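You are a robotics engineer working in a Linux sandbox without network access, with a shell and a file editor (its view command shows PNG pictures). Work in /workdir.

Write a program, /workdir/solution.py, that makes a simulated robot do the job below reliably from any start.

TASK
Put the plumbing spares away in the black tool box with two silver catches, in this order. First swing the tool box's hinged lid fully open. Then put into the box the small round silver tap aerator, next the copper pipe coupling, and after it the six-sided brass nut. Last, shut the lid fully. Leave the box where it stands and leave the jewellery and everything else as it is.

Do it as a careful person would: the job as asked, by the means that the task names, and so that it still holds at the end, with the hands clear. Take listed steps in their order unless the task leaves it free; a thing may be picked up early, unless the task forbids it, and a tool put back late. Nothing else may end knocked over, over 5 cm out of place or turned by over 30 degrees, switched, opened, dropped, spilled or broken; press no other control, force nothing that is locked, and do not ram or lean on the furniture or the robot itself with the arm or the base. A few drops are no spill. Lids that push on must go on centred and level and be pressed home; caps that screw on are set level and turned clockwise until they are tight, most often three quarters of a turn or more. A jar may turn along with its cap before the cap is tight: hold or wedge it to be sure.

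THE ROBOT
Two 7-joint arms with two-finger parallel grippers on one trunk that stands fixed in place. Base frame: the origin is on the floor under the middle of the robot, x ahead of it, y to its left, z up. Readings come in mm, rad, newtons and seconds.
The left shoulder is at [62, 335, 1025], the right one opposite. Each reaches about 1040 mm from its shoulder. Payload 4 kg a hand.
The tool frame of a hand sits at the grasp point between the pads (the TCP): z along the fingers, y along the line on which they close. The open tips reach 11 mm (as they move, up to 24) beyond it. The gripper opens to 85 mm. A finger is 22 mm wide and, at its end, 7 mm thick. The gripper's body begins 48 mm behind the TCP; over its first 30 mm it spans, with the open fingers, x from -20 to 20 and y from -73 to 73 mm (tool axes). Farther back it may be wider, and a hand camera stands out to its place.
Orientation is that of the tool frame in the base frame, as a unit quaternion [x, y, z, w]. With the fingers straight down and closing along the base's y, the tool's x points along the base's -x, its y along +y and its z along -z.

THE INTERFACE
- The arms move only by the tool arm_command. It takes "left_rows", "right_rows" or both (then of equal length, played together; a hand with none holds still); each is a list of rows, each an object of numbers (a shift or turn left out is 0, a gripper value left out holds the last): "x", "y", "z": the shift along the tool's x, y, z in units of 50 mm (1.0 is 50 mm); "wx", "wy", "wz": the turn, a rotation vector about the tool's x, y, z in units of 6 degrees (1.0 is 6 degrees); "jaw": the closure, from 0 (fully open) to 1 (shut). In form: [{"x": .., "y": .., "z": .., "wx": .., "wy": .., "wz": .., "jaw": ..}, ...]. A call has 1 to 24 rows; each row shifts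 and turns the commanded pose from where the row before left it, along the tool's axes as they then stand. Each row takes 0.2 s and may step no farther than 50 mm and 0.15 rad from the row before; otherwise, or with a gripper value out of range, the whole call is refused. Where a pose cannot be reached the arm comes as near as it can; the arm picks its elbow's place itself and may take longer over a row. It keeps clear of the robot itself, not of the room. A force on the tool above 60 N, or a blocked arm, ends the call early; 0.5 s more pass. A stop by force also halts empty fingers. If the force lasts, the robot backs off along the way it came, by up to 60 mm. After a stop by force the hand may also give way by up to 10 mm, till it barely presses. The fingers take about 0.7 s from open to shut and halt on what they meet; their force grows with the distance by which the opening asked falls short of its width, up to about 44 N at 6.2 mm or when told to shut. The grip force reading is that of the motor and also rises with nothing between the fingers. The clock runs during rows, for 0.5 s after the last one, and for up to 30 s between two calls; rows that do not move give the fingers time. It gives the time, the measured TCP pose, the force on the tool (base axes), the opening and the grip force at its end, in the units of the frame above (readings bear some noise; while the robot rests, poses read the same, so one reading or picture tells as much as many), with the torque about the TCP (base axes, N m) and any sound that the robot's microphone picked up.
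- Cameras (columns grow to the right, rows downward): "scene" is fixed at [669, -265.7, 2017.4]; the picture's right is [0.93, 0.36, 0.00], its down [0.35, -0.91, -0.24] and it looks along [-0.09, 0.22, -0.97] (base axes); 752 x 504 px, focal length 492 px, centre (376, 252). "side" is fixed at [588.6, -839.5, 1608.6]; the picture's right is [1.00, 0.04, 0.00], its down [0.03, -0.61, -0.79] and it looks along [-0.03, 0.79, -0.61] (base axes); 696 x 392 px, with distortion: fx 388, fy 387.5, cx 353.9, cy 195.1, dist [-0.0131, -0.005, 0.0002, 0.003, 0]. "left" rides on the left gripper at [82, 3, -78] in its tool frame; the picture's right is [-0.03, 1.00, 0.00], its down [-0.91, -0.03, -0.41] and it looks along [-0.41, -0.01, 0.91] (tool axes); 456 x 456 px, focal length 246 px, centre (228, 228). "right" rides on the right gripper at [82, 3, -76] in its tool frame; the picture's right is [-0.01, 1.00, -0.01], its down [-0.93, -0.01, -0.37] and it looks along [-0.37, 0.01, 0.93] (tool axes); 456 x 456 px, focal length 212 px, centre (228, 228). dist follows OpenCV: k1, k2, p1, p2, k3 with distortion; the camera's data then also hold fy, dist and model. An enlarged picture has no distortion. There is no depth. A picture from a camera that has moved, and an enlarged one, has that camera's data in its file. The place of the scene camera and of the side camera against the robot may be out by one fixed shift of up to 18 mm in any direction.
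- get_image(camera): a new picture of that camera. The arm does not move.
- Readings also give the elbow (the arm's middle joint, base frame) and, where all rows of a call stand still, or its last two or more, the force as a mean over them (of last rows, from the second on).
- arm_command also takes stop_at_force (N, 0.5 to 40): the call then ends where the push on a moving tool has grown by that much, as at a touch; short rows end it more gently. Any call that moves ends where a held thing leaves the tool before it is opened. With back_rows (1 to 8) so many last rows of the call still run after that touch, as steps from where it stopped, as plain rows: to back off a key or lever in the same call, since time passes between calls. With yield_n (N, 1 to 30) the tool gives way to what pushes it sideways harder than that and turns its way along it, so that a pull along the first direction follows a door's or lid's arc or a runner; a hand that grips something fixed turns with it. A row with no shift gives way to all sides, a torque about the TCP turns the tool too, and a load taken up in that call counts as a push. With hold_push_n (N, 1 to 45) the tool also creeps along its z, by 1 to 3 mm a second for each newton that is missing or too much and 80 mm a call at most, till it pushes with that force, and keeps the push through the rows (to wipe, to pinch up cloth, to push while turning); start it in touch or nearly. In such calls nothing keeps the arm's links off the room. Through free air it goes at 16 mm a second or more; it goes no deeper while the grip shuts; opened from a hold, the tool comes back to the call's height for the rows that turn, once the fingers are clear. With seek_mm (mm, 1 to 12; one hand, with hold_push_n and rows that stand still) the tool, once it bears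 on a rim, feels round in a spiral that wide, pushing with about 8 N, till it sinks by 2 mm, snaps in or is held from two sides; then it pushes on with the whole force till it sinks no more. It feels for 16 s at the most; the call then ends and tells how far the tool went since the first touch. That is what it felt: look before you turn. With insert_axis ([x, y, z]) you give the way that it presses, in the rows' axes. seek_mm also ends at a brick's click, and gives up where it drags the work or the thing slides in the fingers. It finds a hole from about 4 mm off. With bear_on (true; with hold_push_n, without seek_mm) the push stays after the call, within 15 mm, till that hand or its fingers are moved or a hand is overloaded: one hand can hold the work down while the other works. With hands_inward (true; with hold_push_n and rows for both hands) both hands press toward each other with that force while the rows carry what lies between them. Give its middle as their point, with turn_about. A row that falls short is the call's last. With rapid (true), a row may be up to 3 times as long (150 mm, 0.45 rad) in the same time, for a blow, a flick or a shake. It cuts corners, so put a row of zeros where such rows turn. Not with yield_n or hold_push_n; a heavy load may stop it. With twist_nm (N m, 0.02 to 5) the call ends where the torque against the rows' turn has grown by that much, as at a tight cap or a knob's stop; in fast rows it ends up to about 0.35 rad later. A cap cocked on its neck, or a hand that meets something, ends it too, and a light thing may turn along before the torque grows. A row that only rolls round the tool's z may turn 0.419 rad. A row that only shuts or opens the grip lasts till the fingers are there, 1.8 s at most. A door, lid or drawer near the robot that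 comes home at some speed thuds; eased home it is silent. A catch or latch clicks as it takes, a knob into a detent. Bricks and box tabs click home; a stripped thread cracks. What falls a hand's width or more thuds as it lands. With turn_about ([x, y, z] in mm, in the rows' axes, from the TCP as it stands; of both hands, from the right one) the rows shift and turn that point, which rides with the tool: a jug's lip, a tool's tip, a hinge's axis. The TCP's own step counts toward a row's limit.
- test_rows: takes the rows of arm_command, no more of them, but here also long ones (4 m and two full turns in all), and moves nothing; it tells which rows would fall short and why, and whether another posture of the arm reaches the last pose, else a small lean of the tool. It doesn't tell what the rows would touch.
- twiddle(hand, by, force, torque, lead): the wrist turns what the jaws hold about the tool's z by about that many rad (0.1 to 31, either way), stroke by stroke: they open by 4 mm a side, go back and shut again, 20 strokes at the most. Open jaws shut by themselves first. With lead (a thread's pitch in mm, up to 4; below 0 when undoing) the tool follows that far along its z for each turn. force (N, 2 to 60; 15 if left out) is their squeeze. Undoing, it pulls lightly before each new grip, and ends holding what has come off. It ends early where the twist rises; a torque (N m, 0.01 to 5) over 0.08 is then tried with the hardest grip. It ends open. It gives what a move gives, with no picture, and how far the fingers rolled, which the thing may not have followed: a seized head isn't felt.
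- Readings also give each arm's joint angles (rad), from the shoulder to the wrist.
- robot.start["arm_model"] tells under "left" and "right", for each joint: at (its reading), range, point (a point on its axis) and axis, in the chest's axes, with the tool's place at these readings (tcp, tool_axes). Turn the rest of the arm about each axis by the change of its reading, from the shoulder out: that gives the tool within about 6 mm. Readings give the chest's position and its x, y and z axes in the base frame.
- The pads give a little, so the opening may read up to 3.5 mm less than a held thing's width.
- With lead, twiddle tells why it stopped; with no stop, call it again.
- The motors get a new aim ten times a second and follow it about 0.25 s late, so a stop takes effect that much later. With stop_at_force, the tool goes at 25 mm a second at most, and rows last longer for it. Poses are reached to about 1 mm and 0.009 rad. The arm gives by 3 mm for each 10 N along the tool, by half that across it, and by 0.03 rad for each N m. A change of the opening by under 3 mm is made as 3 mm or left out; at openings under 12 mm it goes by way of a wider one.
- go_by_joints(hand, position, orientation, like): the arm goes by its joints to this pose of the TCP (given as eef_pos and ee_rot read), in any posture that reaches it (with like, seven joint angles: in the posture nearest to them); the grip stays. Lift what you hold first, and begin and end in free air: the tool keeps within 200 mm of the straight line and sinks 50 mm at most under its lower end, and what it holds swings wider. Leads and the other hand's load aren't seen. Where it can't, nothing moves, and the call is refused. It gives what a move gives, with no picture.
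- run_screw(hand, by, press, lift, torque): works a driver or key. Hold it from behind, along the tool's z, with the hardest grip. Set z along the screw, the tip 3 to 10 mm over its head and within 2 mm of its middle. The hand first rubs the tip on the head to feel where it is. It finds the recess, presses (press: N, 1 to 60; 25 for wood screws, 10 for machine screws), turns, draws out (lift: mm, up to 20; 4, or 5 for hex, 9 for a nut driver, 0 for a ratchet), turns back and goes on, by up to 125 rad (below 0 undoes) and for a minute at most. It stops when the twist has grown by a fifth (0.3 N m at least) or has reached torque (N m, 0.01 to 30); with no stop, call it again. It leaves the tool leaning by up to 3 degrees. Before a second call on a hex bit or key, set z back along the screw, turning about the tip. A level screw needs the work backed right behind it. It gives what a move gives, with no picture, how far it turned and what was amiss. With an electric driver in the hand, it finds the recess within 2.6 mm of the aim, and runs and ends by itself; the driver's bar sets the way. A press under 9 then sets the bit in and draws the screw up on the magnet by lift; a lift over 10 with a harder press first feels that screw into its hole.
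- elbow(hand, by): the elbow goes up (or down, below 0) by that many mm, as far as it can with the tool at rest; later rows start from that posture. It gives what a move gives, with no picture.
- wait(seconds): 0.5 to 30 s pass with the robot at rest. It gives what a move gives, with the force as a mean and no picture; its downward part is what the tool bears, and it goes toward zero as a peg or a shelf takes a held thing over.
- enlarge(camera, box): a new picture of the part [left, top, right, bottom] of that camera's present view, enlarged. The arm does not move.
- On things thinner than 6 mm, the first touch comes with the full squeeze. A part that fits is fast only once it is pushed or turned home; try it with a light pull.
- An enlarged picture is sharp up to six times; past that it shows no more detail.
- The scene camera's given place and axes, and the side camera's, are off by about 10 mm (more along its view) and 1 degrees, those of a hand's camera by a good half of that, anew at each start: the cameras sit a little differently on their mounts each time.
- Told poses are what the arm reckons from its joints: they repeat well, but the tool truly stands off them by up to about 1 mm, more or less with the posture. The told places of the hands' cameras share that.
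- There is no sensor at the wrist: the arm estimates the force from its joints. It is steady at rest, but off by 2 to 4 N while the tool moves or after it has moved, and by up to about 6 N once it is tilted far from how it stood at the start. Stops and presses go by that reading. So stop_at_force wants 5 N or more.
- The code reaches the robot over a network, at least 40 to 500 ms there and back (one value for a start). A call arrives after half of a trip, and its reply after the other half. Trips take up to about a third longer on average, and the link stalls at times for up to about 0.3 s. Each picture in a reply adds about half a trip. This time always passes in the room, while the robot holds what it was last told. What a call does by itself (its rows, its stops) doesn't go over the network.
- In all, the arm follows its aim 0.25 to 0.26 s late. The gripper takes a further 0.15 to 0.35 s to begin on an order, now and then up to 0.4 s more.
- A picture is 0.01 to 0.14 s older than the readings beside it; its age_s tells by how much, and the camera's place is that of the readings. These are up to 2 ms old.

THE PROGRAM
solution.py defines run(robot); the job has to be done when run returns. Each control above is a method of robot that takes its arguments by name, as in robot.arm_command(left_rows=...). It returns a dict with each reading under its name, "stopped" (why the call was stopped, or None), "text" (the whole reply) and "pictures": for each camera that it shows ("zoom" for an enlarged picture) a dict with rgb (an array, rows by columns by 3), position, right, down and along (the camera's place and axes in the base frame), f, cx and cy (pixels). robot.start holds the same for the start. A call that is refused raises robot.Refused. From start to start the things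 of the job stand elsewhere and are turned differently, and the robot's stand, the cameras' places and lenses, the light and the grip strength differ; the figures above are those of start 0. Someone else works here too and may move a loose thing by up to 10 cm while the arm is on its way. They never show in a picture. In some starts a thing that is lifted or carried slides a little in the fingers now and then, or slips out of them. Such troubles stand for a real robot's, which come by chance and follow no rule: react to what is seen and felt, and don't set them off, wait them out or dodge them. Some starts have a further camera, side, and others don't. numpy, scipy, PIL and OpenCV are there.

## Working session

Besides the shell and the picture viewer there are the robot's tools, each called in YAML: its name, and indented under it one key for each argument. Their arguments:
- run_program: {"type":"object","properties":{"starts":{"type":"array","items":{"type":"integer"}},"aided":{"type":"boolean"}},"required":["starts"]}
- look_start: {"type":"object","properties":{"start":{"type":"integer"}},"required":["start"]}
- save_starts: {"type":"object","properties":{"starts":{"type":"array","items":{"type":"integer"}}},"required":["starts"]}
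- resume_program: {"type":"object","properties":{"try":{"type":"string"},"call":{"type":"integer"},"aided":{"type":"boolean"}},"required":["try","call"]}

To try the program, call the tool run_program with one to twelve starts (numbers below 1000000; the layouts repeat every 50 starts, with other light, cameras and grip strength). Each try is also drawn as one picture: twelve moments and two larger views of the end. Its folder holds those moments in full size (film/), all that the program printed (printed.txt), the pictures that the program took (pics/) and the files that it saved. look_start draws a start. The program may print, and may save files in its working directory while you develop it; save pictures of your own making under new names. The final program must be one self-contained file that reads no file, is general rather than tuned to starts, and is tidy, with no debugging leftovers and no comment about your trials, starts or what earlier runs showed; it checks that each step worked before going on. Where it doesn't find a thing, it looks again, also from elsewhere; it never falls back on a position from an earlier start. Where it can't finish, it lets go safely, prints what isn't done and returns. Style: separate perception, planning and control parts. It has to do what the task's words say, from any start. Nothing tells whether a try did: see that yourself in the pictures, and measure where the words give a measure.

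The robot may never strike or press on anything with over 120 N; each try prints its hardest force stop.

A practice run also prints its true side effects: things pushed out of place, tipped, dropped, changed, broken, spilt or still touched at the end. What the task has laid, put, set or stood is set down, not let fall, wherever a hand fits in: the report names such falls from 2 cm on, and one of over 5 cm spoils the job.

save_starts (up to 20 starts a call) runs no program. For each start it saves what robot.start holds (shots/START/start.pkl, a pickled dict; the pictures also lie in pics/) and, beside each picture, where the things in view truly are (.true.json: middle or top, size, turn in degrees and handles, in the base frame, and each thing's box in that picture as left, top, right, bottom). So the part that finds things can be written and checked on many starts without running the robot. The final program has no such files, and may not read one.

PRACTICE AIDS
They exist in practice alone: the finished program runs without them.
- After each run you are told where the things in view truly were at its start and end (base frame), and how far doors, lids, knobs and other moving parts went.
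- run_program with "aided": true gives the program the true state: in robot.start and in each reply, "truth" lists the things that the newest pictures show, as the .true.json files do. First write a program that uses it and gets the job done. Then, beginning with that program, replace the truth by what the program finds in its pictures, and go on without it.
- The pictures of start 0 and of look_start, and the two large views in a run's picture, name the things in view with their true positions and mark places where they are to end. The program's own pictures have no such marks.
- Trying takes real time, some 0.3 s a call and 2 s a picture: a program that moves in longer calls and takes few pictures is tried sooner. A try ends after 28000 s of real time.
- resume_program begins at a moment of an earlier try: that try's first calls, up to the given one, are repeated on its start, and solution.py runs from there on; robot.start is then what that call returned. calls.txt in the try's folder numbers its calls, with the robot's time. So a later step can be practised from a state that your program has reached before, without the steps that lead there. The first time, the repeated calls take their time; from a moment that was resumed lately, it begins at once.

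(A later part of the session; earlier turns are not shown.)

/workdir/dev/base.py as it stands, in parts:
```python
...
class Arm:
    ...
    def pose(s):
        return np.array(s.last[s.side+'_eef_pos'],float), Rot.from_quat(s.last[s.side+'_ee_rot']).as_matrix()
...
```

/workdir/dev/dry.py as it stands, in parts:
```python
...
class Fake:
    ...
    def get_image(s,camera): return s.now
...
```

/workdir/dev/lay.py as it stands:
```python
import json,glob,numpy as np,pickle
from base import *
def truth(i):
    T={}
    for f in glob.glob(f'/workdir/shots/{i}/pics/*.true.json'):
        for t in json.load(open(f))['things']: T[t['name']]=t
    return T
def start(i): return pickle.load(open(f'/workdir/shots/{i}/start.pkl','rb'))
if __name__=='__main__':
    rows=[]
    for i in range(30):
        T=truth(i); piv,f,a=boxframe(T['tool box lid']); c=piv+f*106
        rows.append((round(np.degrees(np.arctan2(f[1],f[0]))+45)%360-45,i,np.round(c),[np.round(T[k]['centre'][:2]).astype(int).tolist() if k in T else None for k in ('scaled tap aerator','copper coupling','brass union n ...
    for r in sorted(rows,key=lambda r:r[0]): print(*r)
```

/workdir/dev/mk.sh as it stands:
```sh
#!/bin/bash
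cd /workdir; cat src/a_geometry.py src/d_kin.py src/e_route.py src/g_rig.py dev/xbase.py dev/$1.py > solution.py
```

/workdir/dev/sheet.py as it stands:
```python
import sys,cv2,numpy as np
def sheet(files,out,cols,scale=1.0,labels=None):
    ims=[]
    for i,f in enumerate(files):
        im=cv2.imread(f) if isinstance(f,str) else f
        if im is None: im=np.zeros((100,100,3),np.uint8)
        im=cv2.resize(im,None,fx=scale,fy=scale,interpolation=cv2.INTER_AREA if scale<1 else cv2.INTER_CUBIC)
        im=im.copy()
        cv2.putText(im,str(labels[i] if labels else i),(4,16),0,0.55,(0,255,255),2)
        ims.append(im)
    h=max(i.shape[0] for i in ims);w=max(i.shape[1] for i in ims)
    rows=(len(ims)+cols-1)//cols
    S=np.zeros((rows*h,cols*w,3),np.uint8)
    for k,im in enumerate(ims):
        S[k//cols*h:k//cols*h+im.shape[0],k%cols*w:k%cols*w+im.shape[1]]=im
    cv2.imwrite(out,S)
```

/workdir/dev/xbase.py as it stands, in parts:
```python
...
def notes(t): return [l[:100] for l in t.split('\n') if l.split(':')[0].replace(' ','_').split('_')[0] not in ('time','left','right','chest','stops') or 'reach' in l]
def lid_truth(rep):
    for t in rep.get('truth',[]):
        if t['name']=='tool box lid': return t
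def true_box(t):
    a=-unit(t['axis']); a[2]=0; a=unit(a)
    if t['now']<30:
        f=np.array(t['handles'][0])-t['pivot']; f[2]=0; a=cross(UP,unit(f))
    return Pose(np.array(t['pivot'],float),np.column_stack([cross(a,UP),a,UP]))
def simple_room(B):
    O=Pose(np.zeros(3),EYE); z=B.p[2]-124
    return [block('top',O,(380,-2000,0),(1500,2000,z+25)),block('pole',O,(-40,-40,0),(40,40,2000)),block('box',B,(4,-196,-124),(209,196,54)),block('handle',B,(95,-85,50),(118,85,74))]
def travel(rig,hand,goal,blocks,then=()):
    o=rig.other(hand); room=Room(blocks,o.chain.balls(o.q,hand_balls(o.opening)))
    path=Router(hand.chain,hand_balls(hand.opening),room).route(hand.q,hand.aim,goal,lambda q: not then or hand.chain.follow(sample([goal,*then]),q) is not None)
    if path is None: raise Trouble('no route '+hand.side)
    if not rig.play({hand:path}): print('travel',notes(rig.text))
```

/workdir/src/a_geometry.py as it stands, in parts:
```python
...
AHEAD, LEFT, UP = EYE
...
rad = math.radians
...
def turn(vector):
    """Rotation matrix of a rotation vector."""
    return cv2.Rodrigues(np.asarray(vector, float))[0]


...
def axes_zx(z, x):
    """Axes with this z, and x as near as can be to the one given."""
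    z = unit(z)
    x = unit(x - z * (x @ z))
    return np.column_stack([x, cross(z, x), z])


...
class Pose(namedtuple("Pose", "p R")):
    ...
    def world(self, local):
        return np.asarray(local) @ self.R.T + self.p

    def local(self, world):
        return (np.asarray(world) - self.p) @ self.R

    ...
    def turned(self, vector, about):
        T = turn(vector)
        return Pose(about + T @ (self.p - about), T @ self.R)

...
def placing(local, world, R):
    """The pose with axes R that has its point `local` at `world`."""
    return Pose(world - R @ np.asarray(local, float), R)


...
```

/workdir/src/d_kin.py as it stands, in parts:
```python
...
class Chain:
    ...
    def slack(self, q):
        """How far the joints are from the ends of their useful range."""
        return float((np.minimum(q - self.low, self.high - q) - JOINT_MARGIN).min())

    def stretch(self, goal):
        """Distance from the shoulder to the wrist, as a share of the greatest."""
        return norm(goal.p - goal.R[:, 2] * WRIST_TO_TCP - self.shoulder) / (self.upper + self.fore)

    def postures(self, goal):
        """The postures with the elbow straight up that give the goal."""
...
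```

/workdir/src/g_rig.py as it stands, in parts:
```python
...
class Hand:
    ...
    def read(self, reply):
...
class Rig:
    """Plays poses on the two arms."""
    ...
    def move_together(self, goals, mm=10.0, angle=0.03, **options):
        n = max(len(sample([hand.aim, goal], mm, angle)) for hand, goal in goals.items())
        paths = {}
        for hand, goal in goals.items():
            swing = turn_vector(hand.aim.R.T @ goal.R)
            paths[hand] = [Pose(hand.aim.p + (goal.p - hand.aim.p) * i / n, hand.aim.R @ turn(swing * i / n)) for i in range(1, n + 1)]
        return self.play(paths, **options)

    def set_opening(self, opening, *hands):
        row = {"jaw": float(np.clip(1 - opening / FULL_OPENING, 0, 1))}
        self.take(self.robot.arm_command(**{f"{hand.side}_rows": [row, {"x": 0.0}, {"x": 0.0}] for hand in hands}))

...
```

run_program:
  starts: [14]
  aided: true

```text
start 14: the program ran to its end; ended at 63 s after 42 calls; force stops 0; side effects: none; picture: runs/029_start14/film.png
truly, at the start (base frame, mm): tool box lid middle [627.0, 210.0, 975.0], turned to -0.0 degrees (shut 0.0, open 105.0); scaled tap aerator middle [717.0, -179.0, 818.0], turned 54.0 degrees; copper coupling middle [560.0, -127.0, 818.0], turned 42.0 degrees; brass union nut middle [689.0, -117.0, 815.0], turned -130.0 degrees
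truly, at the end (base frame, mm): tool box lid middle [629.0, 210.0, 975.0], turned to -0.0 degrees (shut 0.0, open 105.0); scaled tap aerator middle [717.0, -179.0, 818.0], turned 54.0 degrees; copper coupling middle [560.0, -127.0, 818.0], turned 42.0 degrees; brass union nut middle [689.0, -117.0, 815.0], turned -130.0 degrees; tin of wax middle [788.0, 457.0, 846.0], turned -89.0 degrees; tin of wax middle [786.0, 557.0, 846.0], turned -89.0 degrees; UV steriliser door middle [881.0, -87.0, 895.0], turned to 0.0 degrees (shut 0.0, open 105.0); wax warmer dial middle [872.0, 496.0, 848.0], turned to 0.0 degrees (shut 0.0, open 100.0); weekly pill box Monday lid middle [647.0, -230.0, 830.0], turned to -0.0 degrees (shut 0.0, open 110.0); weekly pill box Tuesday lid middle [652.0, -255.0, 830.0], turned to -0.0 degrees (shut 0.0, open 110.0); tool box middle [628.0, 210.0, 870.0], turned 92.0 degrees; weekly pill box Wednesday lid middle [658.0, -280.0, 836.0], turned to 16.8 degrees (shut 0.0, open 110.0); UV steriliser start button middle [897.0, -234.0, 858.0], slid to -0.0 (shut 0.0, open 2.0); heated roller set switch middle [899.0, 305.0, 826.0], slid to -0.0 (shut 0.0, open 12.0); weekly pill box Thursday lid middle [663.0, -306.0, 835.0], turned to 13.9 degrees (shut 0.0, open 110.0); weekly pill box middle [664.0, -306.0, 818.0], turned -79.0 degrees
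truly, parts that move: tool box lid turns from 0 (shut) to 105 (open) degrees: -0 at the start, -0 to 0.5 on the way, -0 at the end; heated roller set switch slides from 0 (shut) to 12 (open) mm: -0 at the start, -0 to -0 on the way, -0 at the end; baby things chest top drawer slides from 0 (shut) to 532 (open) mm: 0 at the start, 0 to 0 on the way, 0 at the end; heated roller set lid turns from 0 (shut) to 100 (open) degrees: -0 at the start, -0 to -0 on the way, -0 at the end; UV steriliser door turns from 0 (shut) to 105 (open) degrees: 0 at the start, 0 to 0 on the way, 0 at the end; weekly pill box Monday lid turns from 0 (shut) to 110 (open) degrees: -0 at the start, -0 to -0 on the way, -0 at the end; weekly pill box Tuesday lid turns from 0 (shut) to 110 (open) degrees: -0 at the start, -0 to -0 on the way, -0 at the end; weekly pill box Wednesday lid turns from 0 (shut) to 110 (open) degrees: 16.8 at the start, 16.8 to 16.8 on the way, 16.8 at the end
12 -6 165 45  h 12.2 12.1 len 396.9 P10 z-1 P9 z2
8 -6 165 45  h 12.1 11.6 len 397.2 P10 z4 P10 z6
5 -6 165 45  h 9.9 9.8 len 397.3 P10 z6 P9 z7
2 -6 165 45  h 7.1 7.1 len 397.8 P10 z7 P9 z8
0 -6 165 45  h 5.0 5.3 len 398.4 P10 z6 P9 z8
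-2 -6 165 45  h 3.4 3.3 len 399.0 P11 z7 P9 z8
-4 -6 165 45  h 1.8 1.9 len 399.0 P10 z7 P10 z8
-7 -6 165 45  h -1.4 -1.2 len 398.6 P10 z6 P9 z7
-10 -6 165 45  h -1.4 -1.2 len 398.5 P11 z10 P11 z10
-6 -14 165 45 -0.0 h -1.4 -1.1 len 398.5 P19 z5 P19 z8
-6 -22 165 45 0.1 h -1.2 -0.7 len 398.0 P29 z7 P27 z9
-6 -28 165 45 0.1 h -1.2 -0.9 len 398.0 P35 z7 P34 z10
-6 -26 150 45 0.2 h -1.0 -0.8 len 397.7 P32 z8 P31 z9
-6 -26 180 45 0.4 h -0.8 -0.6 len 397.1 P33 z8 P32 z11
-6 -26 165 45 0.5 h -0.6 -0.4 len 396.9 P31 z6 P30 z7
-3 -26 165 37 0.5 h -0.2 0.2 len 397.0 P31 z5 P31 z7
-3 -26 165 30 0.4 h -0.0 0.1 len 397.9 P33 z5 P32 z8
-3 -26 165 22 0.3 h 0.1 0.3 len 397.9 P36 z5 P31 z7
-3 -26 165 15 0.3 h 0.1 0.3 len 398.7 P36 z3 P33 z7
2 -26 165 15 0.3 h 0.1 0.3 len 398.6 P35 z-1 P33 z3
6 -26 165 15 0.3 h -0.0 0.4 len 398.4 P35 z-2 P33 z-1
10 -26 165 15 0.3 h 3.3 2.1 len 398.4 P34 z-3 P35 z-4
10 20 165 20 -0.0 h 10.1 9.5 len 433.9 P0 z1 P2 z2
```

```bash
cd /workdir/dev; cat > e19.py <<'E'
def run(robot):
    rig=Rig(robot); t=lid_truth(robot.start); B=true_box(t); f,a,_=B.R.T
    rig.set_opening(0,*rig.hands.values())
    E={h:np.sign(a[1])*(1 if h.side=='left' else -1) for h in rig.hands.values()}; RR=178
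    def ori(h,dip,yaw):
        R=axes_zx(-E[h]*a*math.cos(rad(dip))-math.sin(rad(dip))*UP,UP)@turn([rad(yaw),0,0]); d=-E[h]*a@R
        return R,(11,7*np.sign(round(d[1],2)),24)
    O={}
    def at(h,z,out,roll=0): w=B.world([RR,E[h]*(199+out),z]); return placing(O[h][1],w,O[h][0]).turned(-a*roll,w)
    for h in E:
        for yaw in sorted(range(-50,51,5),key=abs):
            O[h]=ori(h,42,yaw)
            if all(h.chain.stretch(P)<0.97 and any(h.chain.slack(q)>0.05 for q in h.chain.postures(P)) for P in (at(h,15,15),at(h,0,-30))): print(h.side,yaw,end=' '); break
    for h in E: travel(rig,h,at(h,15,15),simple_room(B),[at(h,0,-30)])
    rig.move_together({h:at(h,12,6) for h in E},settle=3); F0={h:h.force for h in E}
    Z={}
    def go(out,roll=0,look=True):
        ok=rig.move_together({h:at(h,Z[h],out,roll) for h in E},mm=3,angle=0.04,settle=4)
        c=[B.local(h.pose.world(O[h][1])) for h in E]; n=abs(c[0][1]-c[1][1])
        if look: t=lid_truth(robot.get_image(camera='scene')); print(out,roll,t['now'],'h %.1f %.1f len %.1f'%(c[0][2],c[1][2],n),*['P%.0f z%.0f'%(abs((h.force-F0[h])@a),(h.force-F0[h])[2]) for h in E],B.local(t['pivot']).round(),*notes(rig.text))
        return n
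    Z={h:12 for h in E}; go(-8,look=False)
    Z={h:-12 for h in E}; n0=go(-8)
    for h in E: Z[h]=B.local(h.pose.world(O[h][1]))[2]
    for o,roll in ((-16,0),(-24,0),(-30,0),(-35,0),(-40,0),(-40,0.15),(-40,-0.15),(-40,0.3),(-40,0)):
        if go(o,roll)<n0-8: break
        for h in E: Z[h]+=0.5*((h.force-F0[h])[2]+2)
    go(15)
E
./mk.sh e19; for i in 14 24 2 16 1 15; do python dry.py $i | head -1;done
```

```text
left 5 right 0 -8 0 -0.0 h -12.0 -12.0 len 382.0 P0 z0 P0 z0 [0. 0. 0.] 
left 15 right 0 -8 0 -0.0 h -12.0 -12.0 len 382.0 P0 z0 P0 z0 [0. 0. 0.] 
left 5 right 0 -8 0 -0.0 h -12.0 -12.0 len 382.0 P0 z0 P0 z0 [0. 0. 0.] 
left 0 right -10 -8 0 -0.0 h -12.0 -12.0 len 382.0 P0 z0 P0 z0 [0. 0. 0.] 
left 15 right -10 -8 0 -0.0 h -12.0 -12.0 len 382.0 P0 z0 P0 z0 [0. 0. 0.] 
left 0 right -50 -8 0 -0.0 h -12.0 -12.0 len 382.0 P0 z0 P0 z0 [0. 0. 0.] 
```

run_program:
  starts: [14,2,22]
  aided: true

```text
start 14: the program ran to its end; ended at 35 s after 16 calls; force stops 0; side effects: none; picture: runs/030_start14/film.png
truly, at the start (base frame, mm): tool box lid middle [627.0, 210.0, 975.0], turned to -0.0 degrees (shut 0.0, open 105.0); scaled tap aerator middle [717.0, -179.0, 818.0], turned 54.0 degrees; copper coupling middle [560.0, -127.0, 818.0], turned 42.0 degrees; brass union nut middle [689.0, -117.0, 815.0], turned -130.0 degrees
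truly, at the end (base frame, mm): tool box lid middle [625.0, 208.0, 979.0], turned to 2.2 degrees (shut 0.0, open 105.0); scaled tap aerator middle [717.0, -179.0, 818.0], turned 54.0 degrees; copper coupling middle [560.0, -127.0, 818.0], turned 42.0 degrees; brass union nut middle [689.0, -117.0, 815.0], turned -130.0 degrees; tin of wax middle [788.0, 457.0, 846.0], turned -89.0 degrees; tin of wax middle [786.0, 557.0, 846.0], turned -89.0 degrees; UV steriliser door middle [881.0, -87.0, 895.0], turned to 0.0 degrees (shut 0.0, open 105.0); weekly pill box Monday lid middle [647.0, -230.0, 830.0], turned to -0.0 degrees (shut 0.0, open 110.0); weekly pill box Tuesday lid middle [652.0, -255.0, 830.0], turned to -0.0 degrees (shut 0.0, open 110.0); tool box middle [626.0, 208.0, 870.0], turned 94.0 degrees; weekly pill box Wednesday lid middle [658.0, -280.0, 836.0], turned to 16.8 degrees (shut 0.0, open 110.0); heated roller set switch middle [899.0, 305.0, 826.0], slid to -0.0 (shut 0.0, open 12.0); UV steriliser start button middle [897.0, -234.0, 858.0], slid to -0.0 (shut 0.0, open 2.0); wax warmer middle [969.0, 519.0, 858.0], turned -77.0 degrees; weekly pill box Thursday lid middle [663.0, -306.0, 835.0], turned to 13.9 degrees (shut 0.0, open 110.0); weekly pill box middle [664.0, -306.0, 818.0], turned -79.0 degrees
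truly, parts that move: tool box lid turns from 0 (shut) to 105 (open) degrees: -0 at the start, -0 to 5.4 on the way, 2.2 at the end; heated roller set switch slides from 0 (shut) to 12 (open) mm: -0 at the start, -0 to -0 on the way, -0 at the end; baby things chest top drawer slides from 0 (shut) to 532 (open) mm: 0 at the start, 0 to 0 on the way, 0 at the end; heated roller set lid turns from 0 (shut) to 100 (open) degrees: -0 at the start, -0 to -0 on the way, -0 at the end; UV steriliser door turns from 0 (shut) to 105 (open) degrees: 0 at the start, 0 to 0 on the way, 0 at the end; weekly pill box Monday lid turns from 0 (shut) to 110 (open) degrees: -0 at the start, -0 to -0 on the way, -0 at the end; weekly pill box Tuesday lid turns from 0 (shut) to 110 (open) degrees: -0 at the start, -0 to -0 on the way, -0 at the end; weekly pill box Wednesday lid turns from 0 (shut) to 110 (open) degrees: 16.8 at the start, 16.8 to 16.8 on the way, 16.8 at the end
left 5 right 0 -8 0 0.0 h -1.6 -0.8 len 398.4 P10 z15 P10 z13 [ 1. -0.  0.]
-16 0 0.0 h -1.5 -0.8 len 398.3 P17 z4 P18 z4 [ 1. -0.  0.]
-24 0 0.2 h -1.1 -0.9 len 397.5 P26 z3 P26 z3 [ 1. -1.  0.]
-30 0 5.4 h 7.4 8.0 len 380.9 P24 z4 P26 z4 [ 1. -3.  0.]
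15 0 2.2 h 4.2 4.7 len 428.2 P2 z1 P2 z-1 [-0. -2.  0.]

start 2: the program ran to its end; ended at 66 s after 28 calls; force stops 0; side effects: none; picture: runs/030_start2/film.png
truly, at the start (base frame, mm): tool box lid middle [727.0, 195.0, 982.0], turned to -0.0 degrees (shut 0.0, open 105.0); scaled tap aerator middle [794.0, -103.0, 825.0], turned 79.0 degrees; copper coupling middle [589.0, -37.0, 824.0], turned 178.0 degrees; brass union nut middle [860.0, -190.0, 821.0], turned -49.0 degrees
truly, at the end (base frame, mm): tool box lid middle [729.0, 189.0, 982.0], turned to -0.0 degrees (shut 0.0, open 105.0); scaled tap aerator middle [794.0, -103.0, 825.0], turned 79.0 degrees; copper coupling middle [589.0, -37.0, 824.0], turned 178.0 degrees; brass union nut middle [860.0, -190.0, 821.0], turned -49.0 degrees; tin of wax middle [883.0, 408.0, 852.0], turned -94.0 degrees; tin of wax middle [889.0, 508.0, 852.0], turned -94.0 degrees; weekly pill box Monday lid middle [683.0, -264.0, 837.0], turned to -0.0 degrees (shut 0.0, open 110.0); tool box middle [730.0, 189.0, 876.0], turned -92.0 degrees; weekly pill box Tuesday lid middle [687.0, -289.0, 842.0], turned to 15.6 degrees (shut 0.0, open 110.0); bandage roll middle [663.0, 501.0, 652.0], turned -170.0 degrees; wax warmer dial middle [970.0, 440.0, 855.0], turned to 0.0 degrees (shut 0.0, open 100.0); bandage roll middle [625.0, 384.0, 652.0], turned -106.0 degrees; weekly pill box Wednesday lid middle [689.0, -315.0, 837.0], turned to -0.0 degrees (shut 0.0, open 110.0); UV steriliser door middle [929.0, -142.0, 901.0], turned to 0.0 degrees (shut 0.0, open 105.0); weekly pill box Thursday lid middle [693.0, -341.0, 844.0], turned to 21.1 degrees (shut 0.0, open 110.0); night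 cream jar cap middle [628.0, 242.0, 686.0], turned -17.0 degrees
truly, parts that move: tool box lid turns from 0 (shut) to 105 (open) degrees: -0 at the start, -0 to 0.1 on the way, -0 at the end; wax warmer dial turns from 0 (shut) to 100 (open) degrees: 0 at the start, 0 to 0 on the way, 0 at the end; baby things chest top drawer slides from 0 (shut) to 532 (open) mm: 105.3 at the start, 105.3 to 105.3 on the way, 105.3 at the end; heated roller set switch slides from 0 (shut) to 12 (open) mm: -0 at the start, -0 to -0 on the way, -0 at the end; weekly pill box Monday lid turns from 0 (shut) to 110 (open) degrees: -0 at the start, -0 to -0 on the way, -0 at the end; weekly pill box Tuesday lid turns from 0 (shut) to 110 (open) degrees: 15.6 at the start, 15.6 to 15.6 on the way, 15.6 at the end; weekly pill box Wednesday lid turns from 0 (shut) to 110 (open) degrees: -0 at the start, -0 to -0 on the way, -0 at the end; UV steriliser door turns from 0 (shut) to 105 (open) degrees: 0 at the start, 0 to 0 on the way, 0 at the end
left 5 right 0 -8 0 -0.0 h -1.0 -1.3 len 397.2 P10 z14 P12 z16 [0. 0. 0.]
-16 0 0.0 h -0.7 -1.2 len 396.5 P19 z-3 P21 z6 [0. 0. 0.]
-24 0 0.1 h -0.6 -1.1 len 396.3 P28 z-1 P27 z2 [-1. -1.  0.]
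-30 0 0.1 h -0.5 -1.0 len 396.2 P33 z-2 P32 z3 [-2. -2.  0.]
-35 0 0.1 h -0.5 -1.0 len 396.0 P39 z1 P34 z5 [-2. -2.  0.]
-40 0 -0.0 h -1.0 -1.5 len 396.8 P43 z2 P37 z8 [-2. -1.  0.] stopped in row 7 (right hand): the arm was blocked; the commanded pose is now the measured one
-40 0.15 -0.0 h -0.1 -0.9 len 397.3 P38 z3 P34 z7 [-2.  1.  0.] stopped in row 19 (right hand): the arm was blocked; the commanded pose is now the measured one
-40 -0.15 -0.0 h -1.1 -0.3 len 397.3 P38 z-2 P36 z2 [-2.  2.  0.] stopped in row 21 (right hand): the arm was blocked; the commanded pose is now the measured one
-40 0.3 -0.0 h 2.8 1.6 len 397.6 P37 z1 P33 z10 [-0.  3.  0.] stopped in row 21 (right hand): the arm was blocked; the commanded pose is now the measured one
-40 0 -0.0 h 0.8 2.9 len 397.4 P34 z2 P31 z1 [-2.  4.  0.] stopped in row 23 (right hand): the arm was blocked; the commanded pose is now the measured one
15 0 -0.0 h 7.4 27.8 len 427.5 P0 z-3 P0 z2 [-2.  4.  0.]

start 22: the program ran to its end; ended at 61 s after 28 calls; force stops 0; side effects: none; picture: runs/030_start22/film.png
truly, at the start (base frame, mm): tool box lid middle [603.0, 305.0, 978.0], turned to -0.0 degrees (shut 0.0, open 105.0); scaled tap aerator middle [527.0, -122.0, 822.0], turned -78.0 degrees; copper coupling middle [697.0, -144.0, 821.0], turned -24.0 degrees; brass union nut middle [566.0, -167.0, 818.0], turned 122.0 degrees
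truly, at the end (base frame, mm): tool box lid middle [606.0, 302.0, 979.0], turned to -0.0 degrees (shut 0.0, open 105.0); scaled tap aerator middle [527.0, -122.0, 822.0], turned -78.0 degrees; copper coupling middle [697.0, -144.0, 821.0], turned -24.0 degrees; brass union nut middle [566.0, -167.0, 818.0], turned 122.0 degrees; tin of wax middle [750.0, 535.0, 849.0], turned -88.0 degrees; tin of wax middle [754.0, 435.0, 849.0], turned -88.0 degrees; wax warmer dial middle [837.0, 476.0, 852.0], turned to 0.0 degrees (shut 0.0, open 100.0); gilt brooch middle [764.0, 716.0, 819.0], turned 22.0 degrees; UV steriliser door middle [855.0, -107.0, 898.0], turned to 0.0 degrees (shut 0.0, open 105.0); tool box middle [605.0, 301.0, 873.0], turned 94.0 degrees; wax warmer middle [934.0, 500.0, 862.0], turned -76.0 degrees; heated roller set lid middle [951.0, 212.0, 922.0], turned to -0.0 degrees (shut 0.0, open 100.0); heated roller set switch middle [868.0, 285.0, 830.0], slid to -0.0 (shut 0.0, open 12.0); heated roller middle [984.0, 136.0, 894.0], turned 2.0 degrees; silver bangle middle [750.0, 825.0, 819.0], turned 2.0 degrees; heated roller set middle [952.0, 212.0, 843.0], turned -92.0 degrees
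truly, parts that move: tool box lid turns from 0 (shut) to 105 (open) degrees: -0 at the start, -0 to 0.2 on the way, -0 at the end; wax warmer dial turns from 0 (shut) to 100 (open) degrees: 0 at the start, 0 to 0 on the way, 0 at the end; heated roller set switch slides from 0 (shut) to 12 (open) mm: -0 at the start, -0 to -0 on the way, -0 at the end; baby things chest top drawer slides from 0 (shut) to 532 (open) mm: 38.4 at the start, 38.4 to 38.4 on the way, 38.4 at the end; heated roller set lid turns from 0 (shut) to 100 (open) degrees: -0 at the start, -0 to -0 on the way, -0 at the end; UV steriliser door turns from 0 (shut) to 105 (open) degrees: 0 at the start, 0 to 0 on the way, 0 at the end
left 15 right 0 -8 0 -0.0 h -1.7 -1.0 len 399.2 P9 z12 P12 z11 [ 1. -0.  0.]
-16 0 0.1 h -1.5 -0.9 len 398.4 P18 z-2 P20 z3 [ 1. -0.  0.]
-24 0 0.1 h -1.3 -1.0 len 398.4 P26 z-1 P28 z1 [ 2. -1.  0.]
-30 0 0.2 h -1.3 -0.9 len 398.1 P32 z1 P33 z1 [ 3. -2.  0.]
-35 0 0.2 h -1.4 -0.9 len 398.1 P34 z1 P35 z4 [ 3. -2.  0.]
-40 0 -0.0 h -1.4 -1.1 len 398.9 P37 z4 P36 z6 [ 3. -3.  0.] stopped in row 6 (left hand): the arm was blocked; the commanded pose is now the measured one
-40 0.15 -0.0 h -1.9 -0.5 len 399.3 P36 z1 P33 z-1 [ 4. -4.  0.] stopped in row 19 (left hand): the arm was blocked; the commanded pose is now the measured one
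-40 -0.15 -0.0 h 2.5 -1.4 len 398.8 P34 z5 P31 z4 [ 4. -5.  0.] stopped in row 19 (left hand): the arm was blocked; the commanded pose is now the measured one
-40 0.3 -0.0 h 2.0 -0.6 len 399.0 P37 z-1 P37 z-2 [ 4. -7.  0.] stopped in row 19 (left hand): the arm was blocked; the commanded pose is now the measured one
-40 0 -0.0 h 4.2 -1.2 len 398.3 P34 z4 P30 z1 [ 3. -6.  0.] stopped in row 19 (left hand): the arm was blocked; the commanded pose is now the measured one
15 0 -0.0 h 12.8 16.7 len 427.5 P2 z0 P0 z-1 [ 3. -6.  0.]
```

```bash
cd /workdir/dev; python - <<'E'
s=open('e19.py').read()
s=s.replace("((-16,0),(-24,0),(-30,0),(-35,0),(-40,0),(-40,0.15),(-40,-0.15),(-40,0.3),(-40,0))","((-16,0),(-24,0),(-24,.1),(-24,.2),(-24,.3),(-24,.4),(-24,0),(-24,-.2),(-24,-.4),(-24,0))")
s=s.replace("Z[h]+=0.5*((h.force-F0[h])[2]+2)","Z[h]+=0.5*((h.force-F0[h])[2]+1)*(roll==0)")
s=s.replace("at(h,Z[h],out,roll) for","at(h,Z[h],out,roll*(O[h][1][1]==0)) for")
open('e20.py','w').write(s)
E
./mk.sh e20; for i in 2 22; do python dry.py $i | grep -c FAKE;done
```

```text
0
2
```

run_program:
  starts: [2,22]
  aided: true

```text
start 2: the program ran to its end; ended at 50 s after 24 calls; force stops 0; side effects: none; picture: runs/031_start2/film.png
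truly, at the start (base frame, mm): tool box lid middle [727.0, 195.0, 982.0], turned to -0.0 degrees (shut 0.0, open 105.0); scaled tap aerator middle [794.0, -103.0, 825.0], turned 79.0 degrees; copper coupling middle [589.0, -37.0, 824.0], turned 178.0 degrees; brass union nut middle [860.0, -190.0, 821.0], turned -49.0 degrees
truly, at the end (base frame, mm): tool box lid middle [730.0, 195.0, 986.0], turned to 2.4 degrees (shut 0.0, open 105.0); scaled tap aerator middle [794.0, -103.0, 825.0], turned 79.0 degrees; copper coupling middle [589.0, -37.0, 824.0], turned 178.0 degrees; brass union nut middle [860.0, -190.0, 821.0], turned -49.0 degrees; tin of wax middle [883.0, 408.0, 852.0], turned -94.0 degrees; tin of wax middle [889.0, 508.0, 852.0], turned -94.0 degrees; weekly pill box Monday lid middle [683.0, -264.0, 837.0], turned to -0.0 degrees (shut 0.0, open 110.0); tool box middle [729.0, 195.0, 876.0], turned -93.0 degrees; weekly pill box Tuesday lid middle [687.0, -289.0, 842.0], turned to 15.6 degrees (shut 0.0, open 110.0); bandage roll middle [663.0, 501.0, 652.0], turned -170.0 degrees; weekly pill box Wednesday lid middle [689.0, -315.0, 837.0], turned to -0.0 degrees (shut 0.0, open 110.0); bandage roll middle [625.0, 384.0, 652.0], turned -106.0 degrees; UV steriliser door middle [929.0, -142.0, 901.0], turned to 0.0 degrees (shut 0.0, open 105.0); wax warmer dial middle [970.0, 440.0, 855.0], turned to 0.0 degrees (shut 0.0, open 100.0); weekly pill box Thursday lid middle [693.0, -341.0, 844.0], turned to 21.1 degrees (shut 0.0, open 110.0); night cream jar cap middle [628.0, 242.0, 686.0], turned -17.0 degrees
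truly, parts that move: tool box lid turns from 0 (shut) to 105 (open) degrees: -0 at the start, -0 to 3.6 on the way, 2.4 at the end; wax warmer dial turns from 0 (shut) to 100 (open) degrees: 0 at the start, 0 to 0 on the way, 0 at the end; baby things chest top drawer slides from 0 (shut) to 532 (open) mm: 105.3 at the start, 105.3 to 105.3 on the way, 105.3 at the end; heated roller set switch slides from 0 (shut) to 12 (open) mm: -0 at the start, -0 to -0 on the way, -0 at the end; weekly pill box Monday lid turns from 0 (shut) to 110 (open) degrees: -0 at the start, -0 to -0 on the way, -0 at the end; weekly pill box Tuesday lid turns from 0 (shut) to 110 (open) degrees: 15.6 at the start, 15.6 to 15.6 on the way, 15.6 at the end; weekly pill box Wednesday lid turns from 0 (shut) to 110 (open) degrees: -0 at the start, -0 to -0 on the way, -0 at the end; UV steriliser door turns from 0 (shut) to 105 (open) degrees: 0 at the start, 0 to 0 on the way, 0 at the end
left 5 right 0 -8 0 -0.0 h -0.9 -1.2 len 396.8 P13 z13 P8 z13 [0. 0. 0.]
-16 0 0.0 h -0.6 -1.2 len 396.7 P19 z-0 P18 z3 [0. 0. 0.]
-24 0 0.1 h -0.4 -1.1 len 396.4 P30 z-1 P27 z3 [-1. -1.  0.]
-24 0.1 0.2 h -0.2 -1.1 len 396.2 P30 z-0 P28 z-1 [-1. -1.  0.]
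-24 0.2 0.4 h -0.2 -0.5 len 395.7 P29 z-0 P27 z1 [-1. -1.  0.]
-24 0.3 0.6 h 0.1 -0.3 len 395.4 P28 z0 P27 z2 [-1. -1.  0.]
-24 0.4 0.9 h 0.8 -0.1 len 395.1 P28 z1 P28 z1 [-1. -1.  0.]
-24 0 3.6 h 4.7 4.5 len 385.9 P22 z7 P20 z3 [-2. -1.  0.]
15 0 2.4 h -0.4 3.2 len 427.5 P0 z0 P2 z-0 [-1. -0.  0.]

start 22: the program ran to its end; ended at 42 s after 22 calls; force stops 0; side effects: none; picture: runs/031_start22/film.png
truly, at the start (base frame, mm): tool box lid middle [603.0, 305.0, 978.0], turned to -0.0 degrees (shut 0.0, open 105.0); scaled tap aerator middle [527.0, -122.0, 822.0], turned -78.0 degrees; copper coupling middle [697.0, -144.0, 821.0], turned -24.0 degrees; brass union nut middle [566.0, -167.0, 818.0], turned 122.0 degrees
truly, at the end (base frame, mm): tool box lid middle [602.0, 304.0, 983.0], turned to 2.2 degrees (shut 0.0, open 105.0); scaled tap aerator middle [527.0, -122.0, 822.0], turned -78.0 degrees; copper coupling middle [697.0, -144.0, 821.0], turned -24.0 degrees; brass union nut middle [566.0, -167.0, 818.0], turned 122.0 degrees; tin of wax middle [750.0, 535.0, 849.0], turned -88.0 degrees; tin of wax middle [754.0, 435.0, 849.0], turned -88.0 degrees; wax warmer dial middle [837.0, 476.0, 852.0], turned to 0.0 degrees (shut 0.0, open 100.0); gilt brooch middle [764.0, 716.0, 819.0], turned 22.0 degrees; UV steriliser door middle [855.0, -107.0, 898.0], turned to 0.0 degrees (shut 0.0, open 105.0); tool box middle [603.0, 304.0, 873.0], turned 92.0 degrees; wax warmer middle [934.0, 500.0, 862.0], turned -76.0 degrees; heated roller set lid middle [951.0, 212.0, 922.0], turned to -0.0 degrees (shut 0.0, open 100.0); heated roller set switch middle [868.0, 285.0, 830.0], slid to -0.0 (shut 0.0, open 12.0);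 heated roller middle [984.0, 136.0, 894.0], turned 2.0 degrees; silver bangle middle [750.0, 825.0, 819.0], turned 2.0 degrees; heated roller set middle [952.0, 212.0, 843.0], turned -92.0 degrees
truly, parts that move: tool box lid turns from 0 (shut) to 105 (open) degrees: -0 at the start, -0 to 3.2 on the way, 2.2 at the end; wax warmer dial turns from 0 (shut) to 100 (open) degrees: 0 at the start, 0 to 0 on the way, 0 at the end; heated roller set switch slides from 0 (shut) to 12 (open) mm: -0 at the start, -0 to -0 on the way, -0 at the end; baby things chest top drawer slides from 0 (shut) to 532 (open) mm: 38.4 at the start, 38.4 to 38.4 on the way, 38.4 at the end; heated roller set lid turns from 0 (shut) to 100 (open) degrees: -0 at the start, -0 to -0 on the way, -0 at the end; UV steriliser door turns from 0 (shut) to 105 (open) degrees: 0 at the start, 0 to 0 on the way, 0 at the end
left 15 right 0 -8 0 -0.0 h -1.7 -1.1 len 399.0 P12 z11 P11 z12 [0. 0. 0.]
-16 0 0.0 h -1.5 -1.1 len 398.9 P19 z-0 P20 z4 [0. 0. 0.]
-24 0 0.1 h -1.4 -0.8 len 398.2 P27 z-1 P28 z2 [ 2. -1.  0.]
-24 0.1 0.3 h -0.9 -0.5 len 398.0 P26 z-0 P26 z-0 [ 2. -1.  0.]
-24 0.2 0.5 h -0.2 -0.1 len 397.7 P26 z0 P26 z1 [ 2. -1.  0.]
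-24 0.3 0.9 h -0.2 0.5 len 396.8 P25 z0 P25 z0 [ 2. -1.  0.]
-24 0.4 3.2 h 3.6 4.4 len 389.6 P23 z6 P20 z3 [ 2. -1.  0.]
15 0 2.2 h -0.4 3.2 len 428.2 P0 z1 P1 z-0 [ 1. -1.  0.]
```

```bash
cd /workdir/dev; ls ../runs/025_start11/pics | grep png | head -30 | tr '\n' ' '; python - <<'E'
from lay import *
import collections
for k in ('scaled tap aerator','copper coupling','brass union nut'):
    print(k,collections.Counter((tuple(truth(i)[k]['size']),truth(i)[k]['tilt'] if 'copper' not in k else 0,round(truth(i)[k]['centre'][2]-truth(i)['tool box lid']['pivot'][2])) for i in range(30)))
import glob
from sheet import sheet
fs=sorted(glob.glob('../runs/025_start11/pics/*scene.png'))
sheet([fs[14]],'../view/a.png',1,1.3)
E
```

```text
000_left.png 000_right.png 000_scene.png 000_side.png 013_scene.png 015_scene.png 017_scene.png 019_scene.png 021_scene.png 025_scene.png 026_scene.png 033_scene.png 035_scene.png 037_scene.png 039_scene.png 041_scene.png 043_scene.png 045_scene.png 048_scene.png 050_scene.png 052_scene.png 054_scene.png 056_scene.png 058_scene.png 063_scene.png 065_scene.png 067_scene.png 069_scene.png 071_scene.png 073_scene.png scaled tap aerator Counter({((26.0, 25.0, 20.0), 0, -114): 17, ((26.0, 25.0, 20.0), 0, -115): 13})
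copper coupling Counter({((40.0, 18.0, 18.0), 0, -115): 29, ((40.0, 18.0, 18.0), 0, -116): 1})
brass union nut Counter({((28.0, 24.0, 13.0), 0, -118): 30})
```

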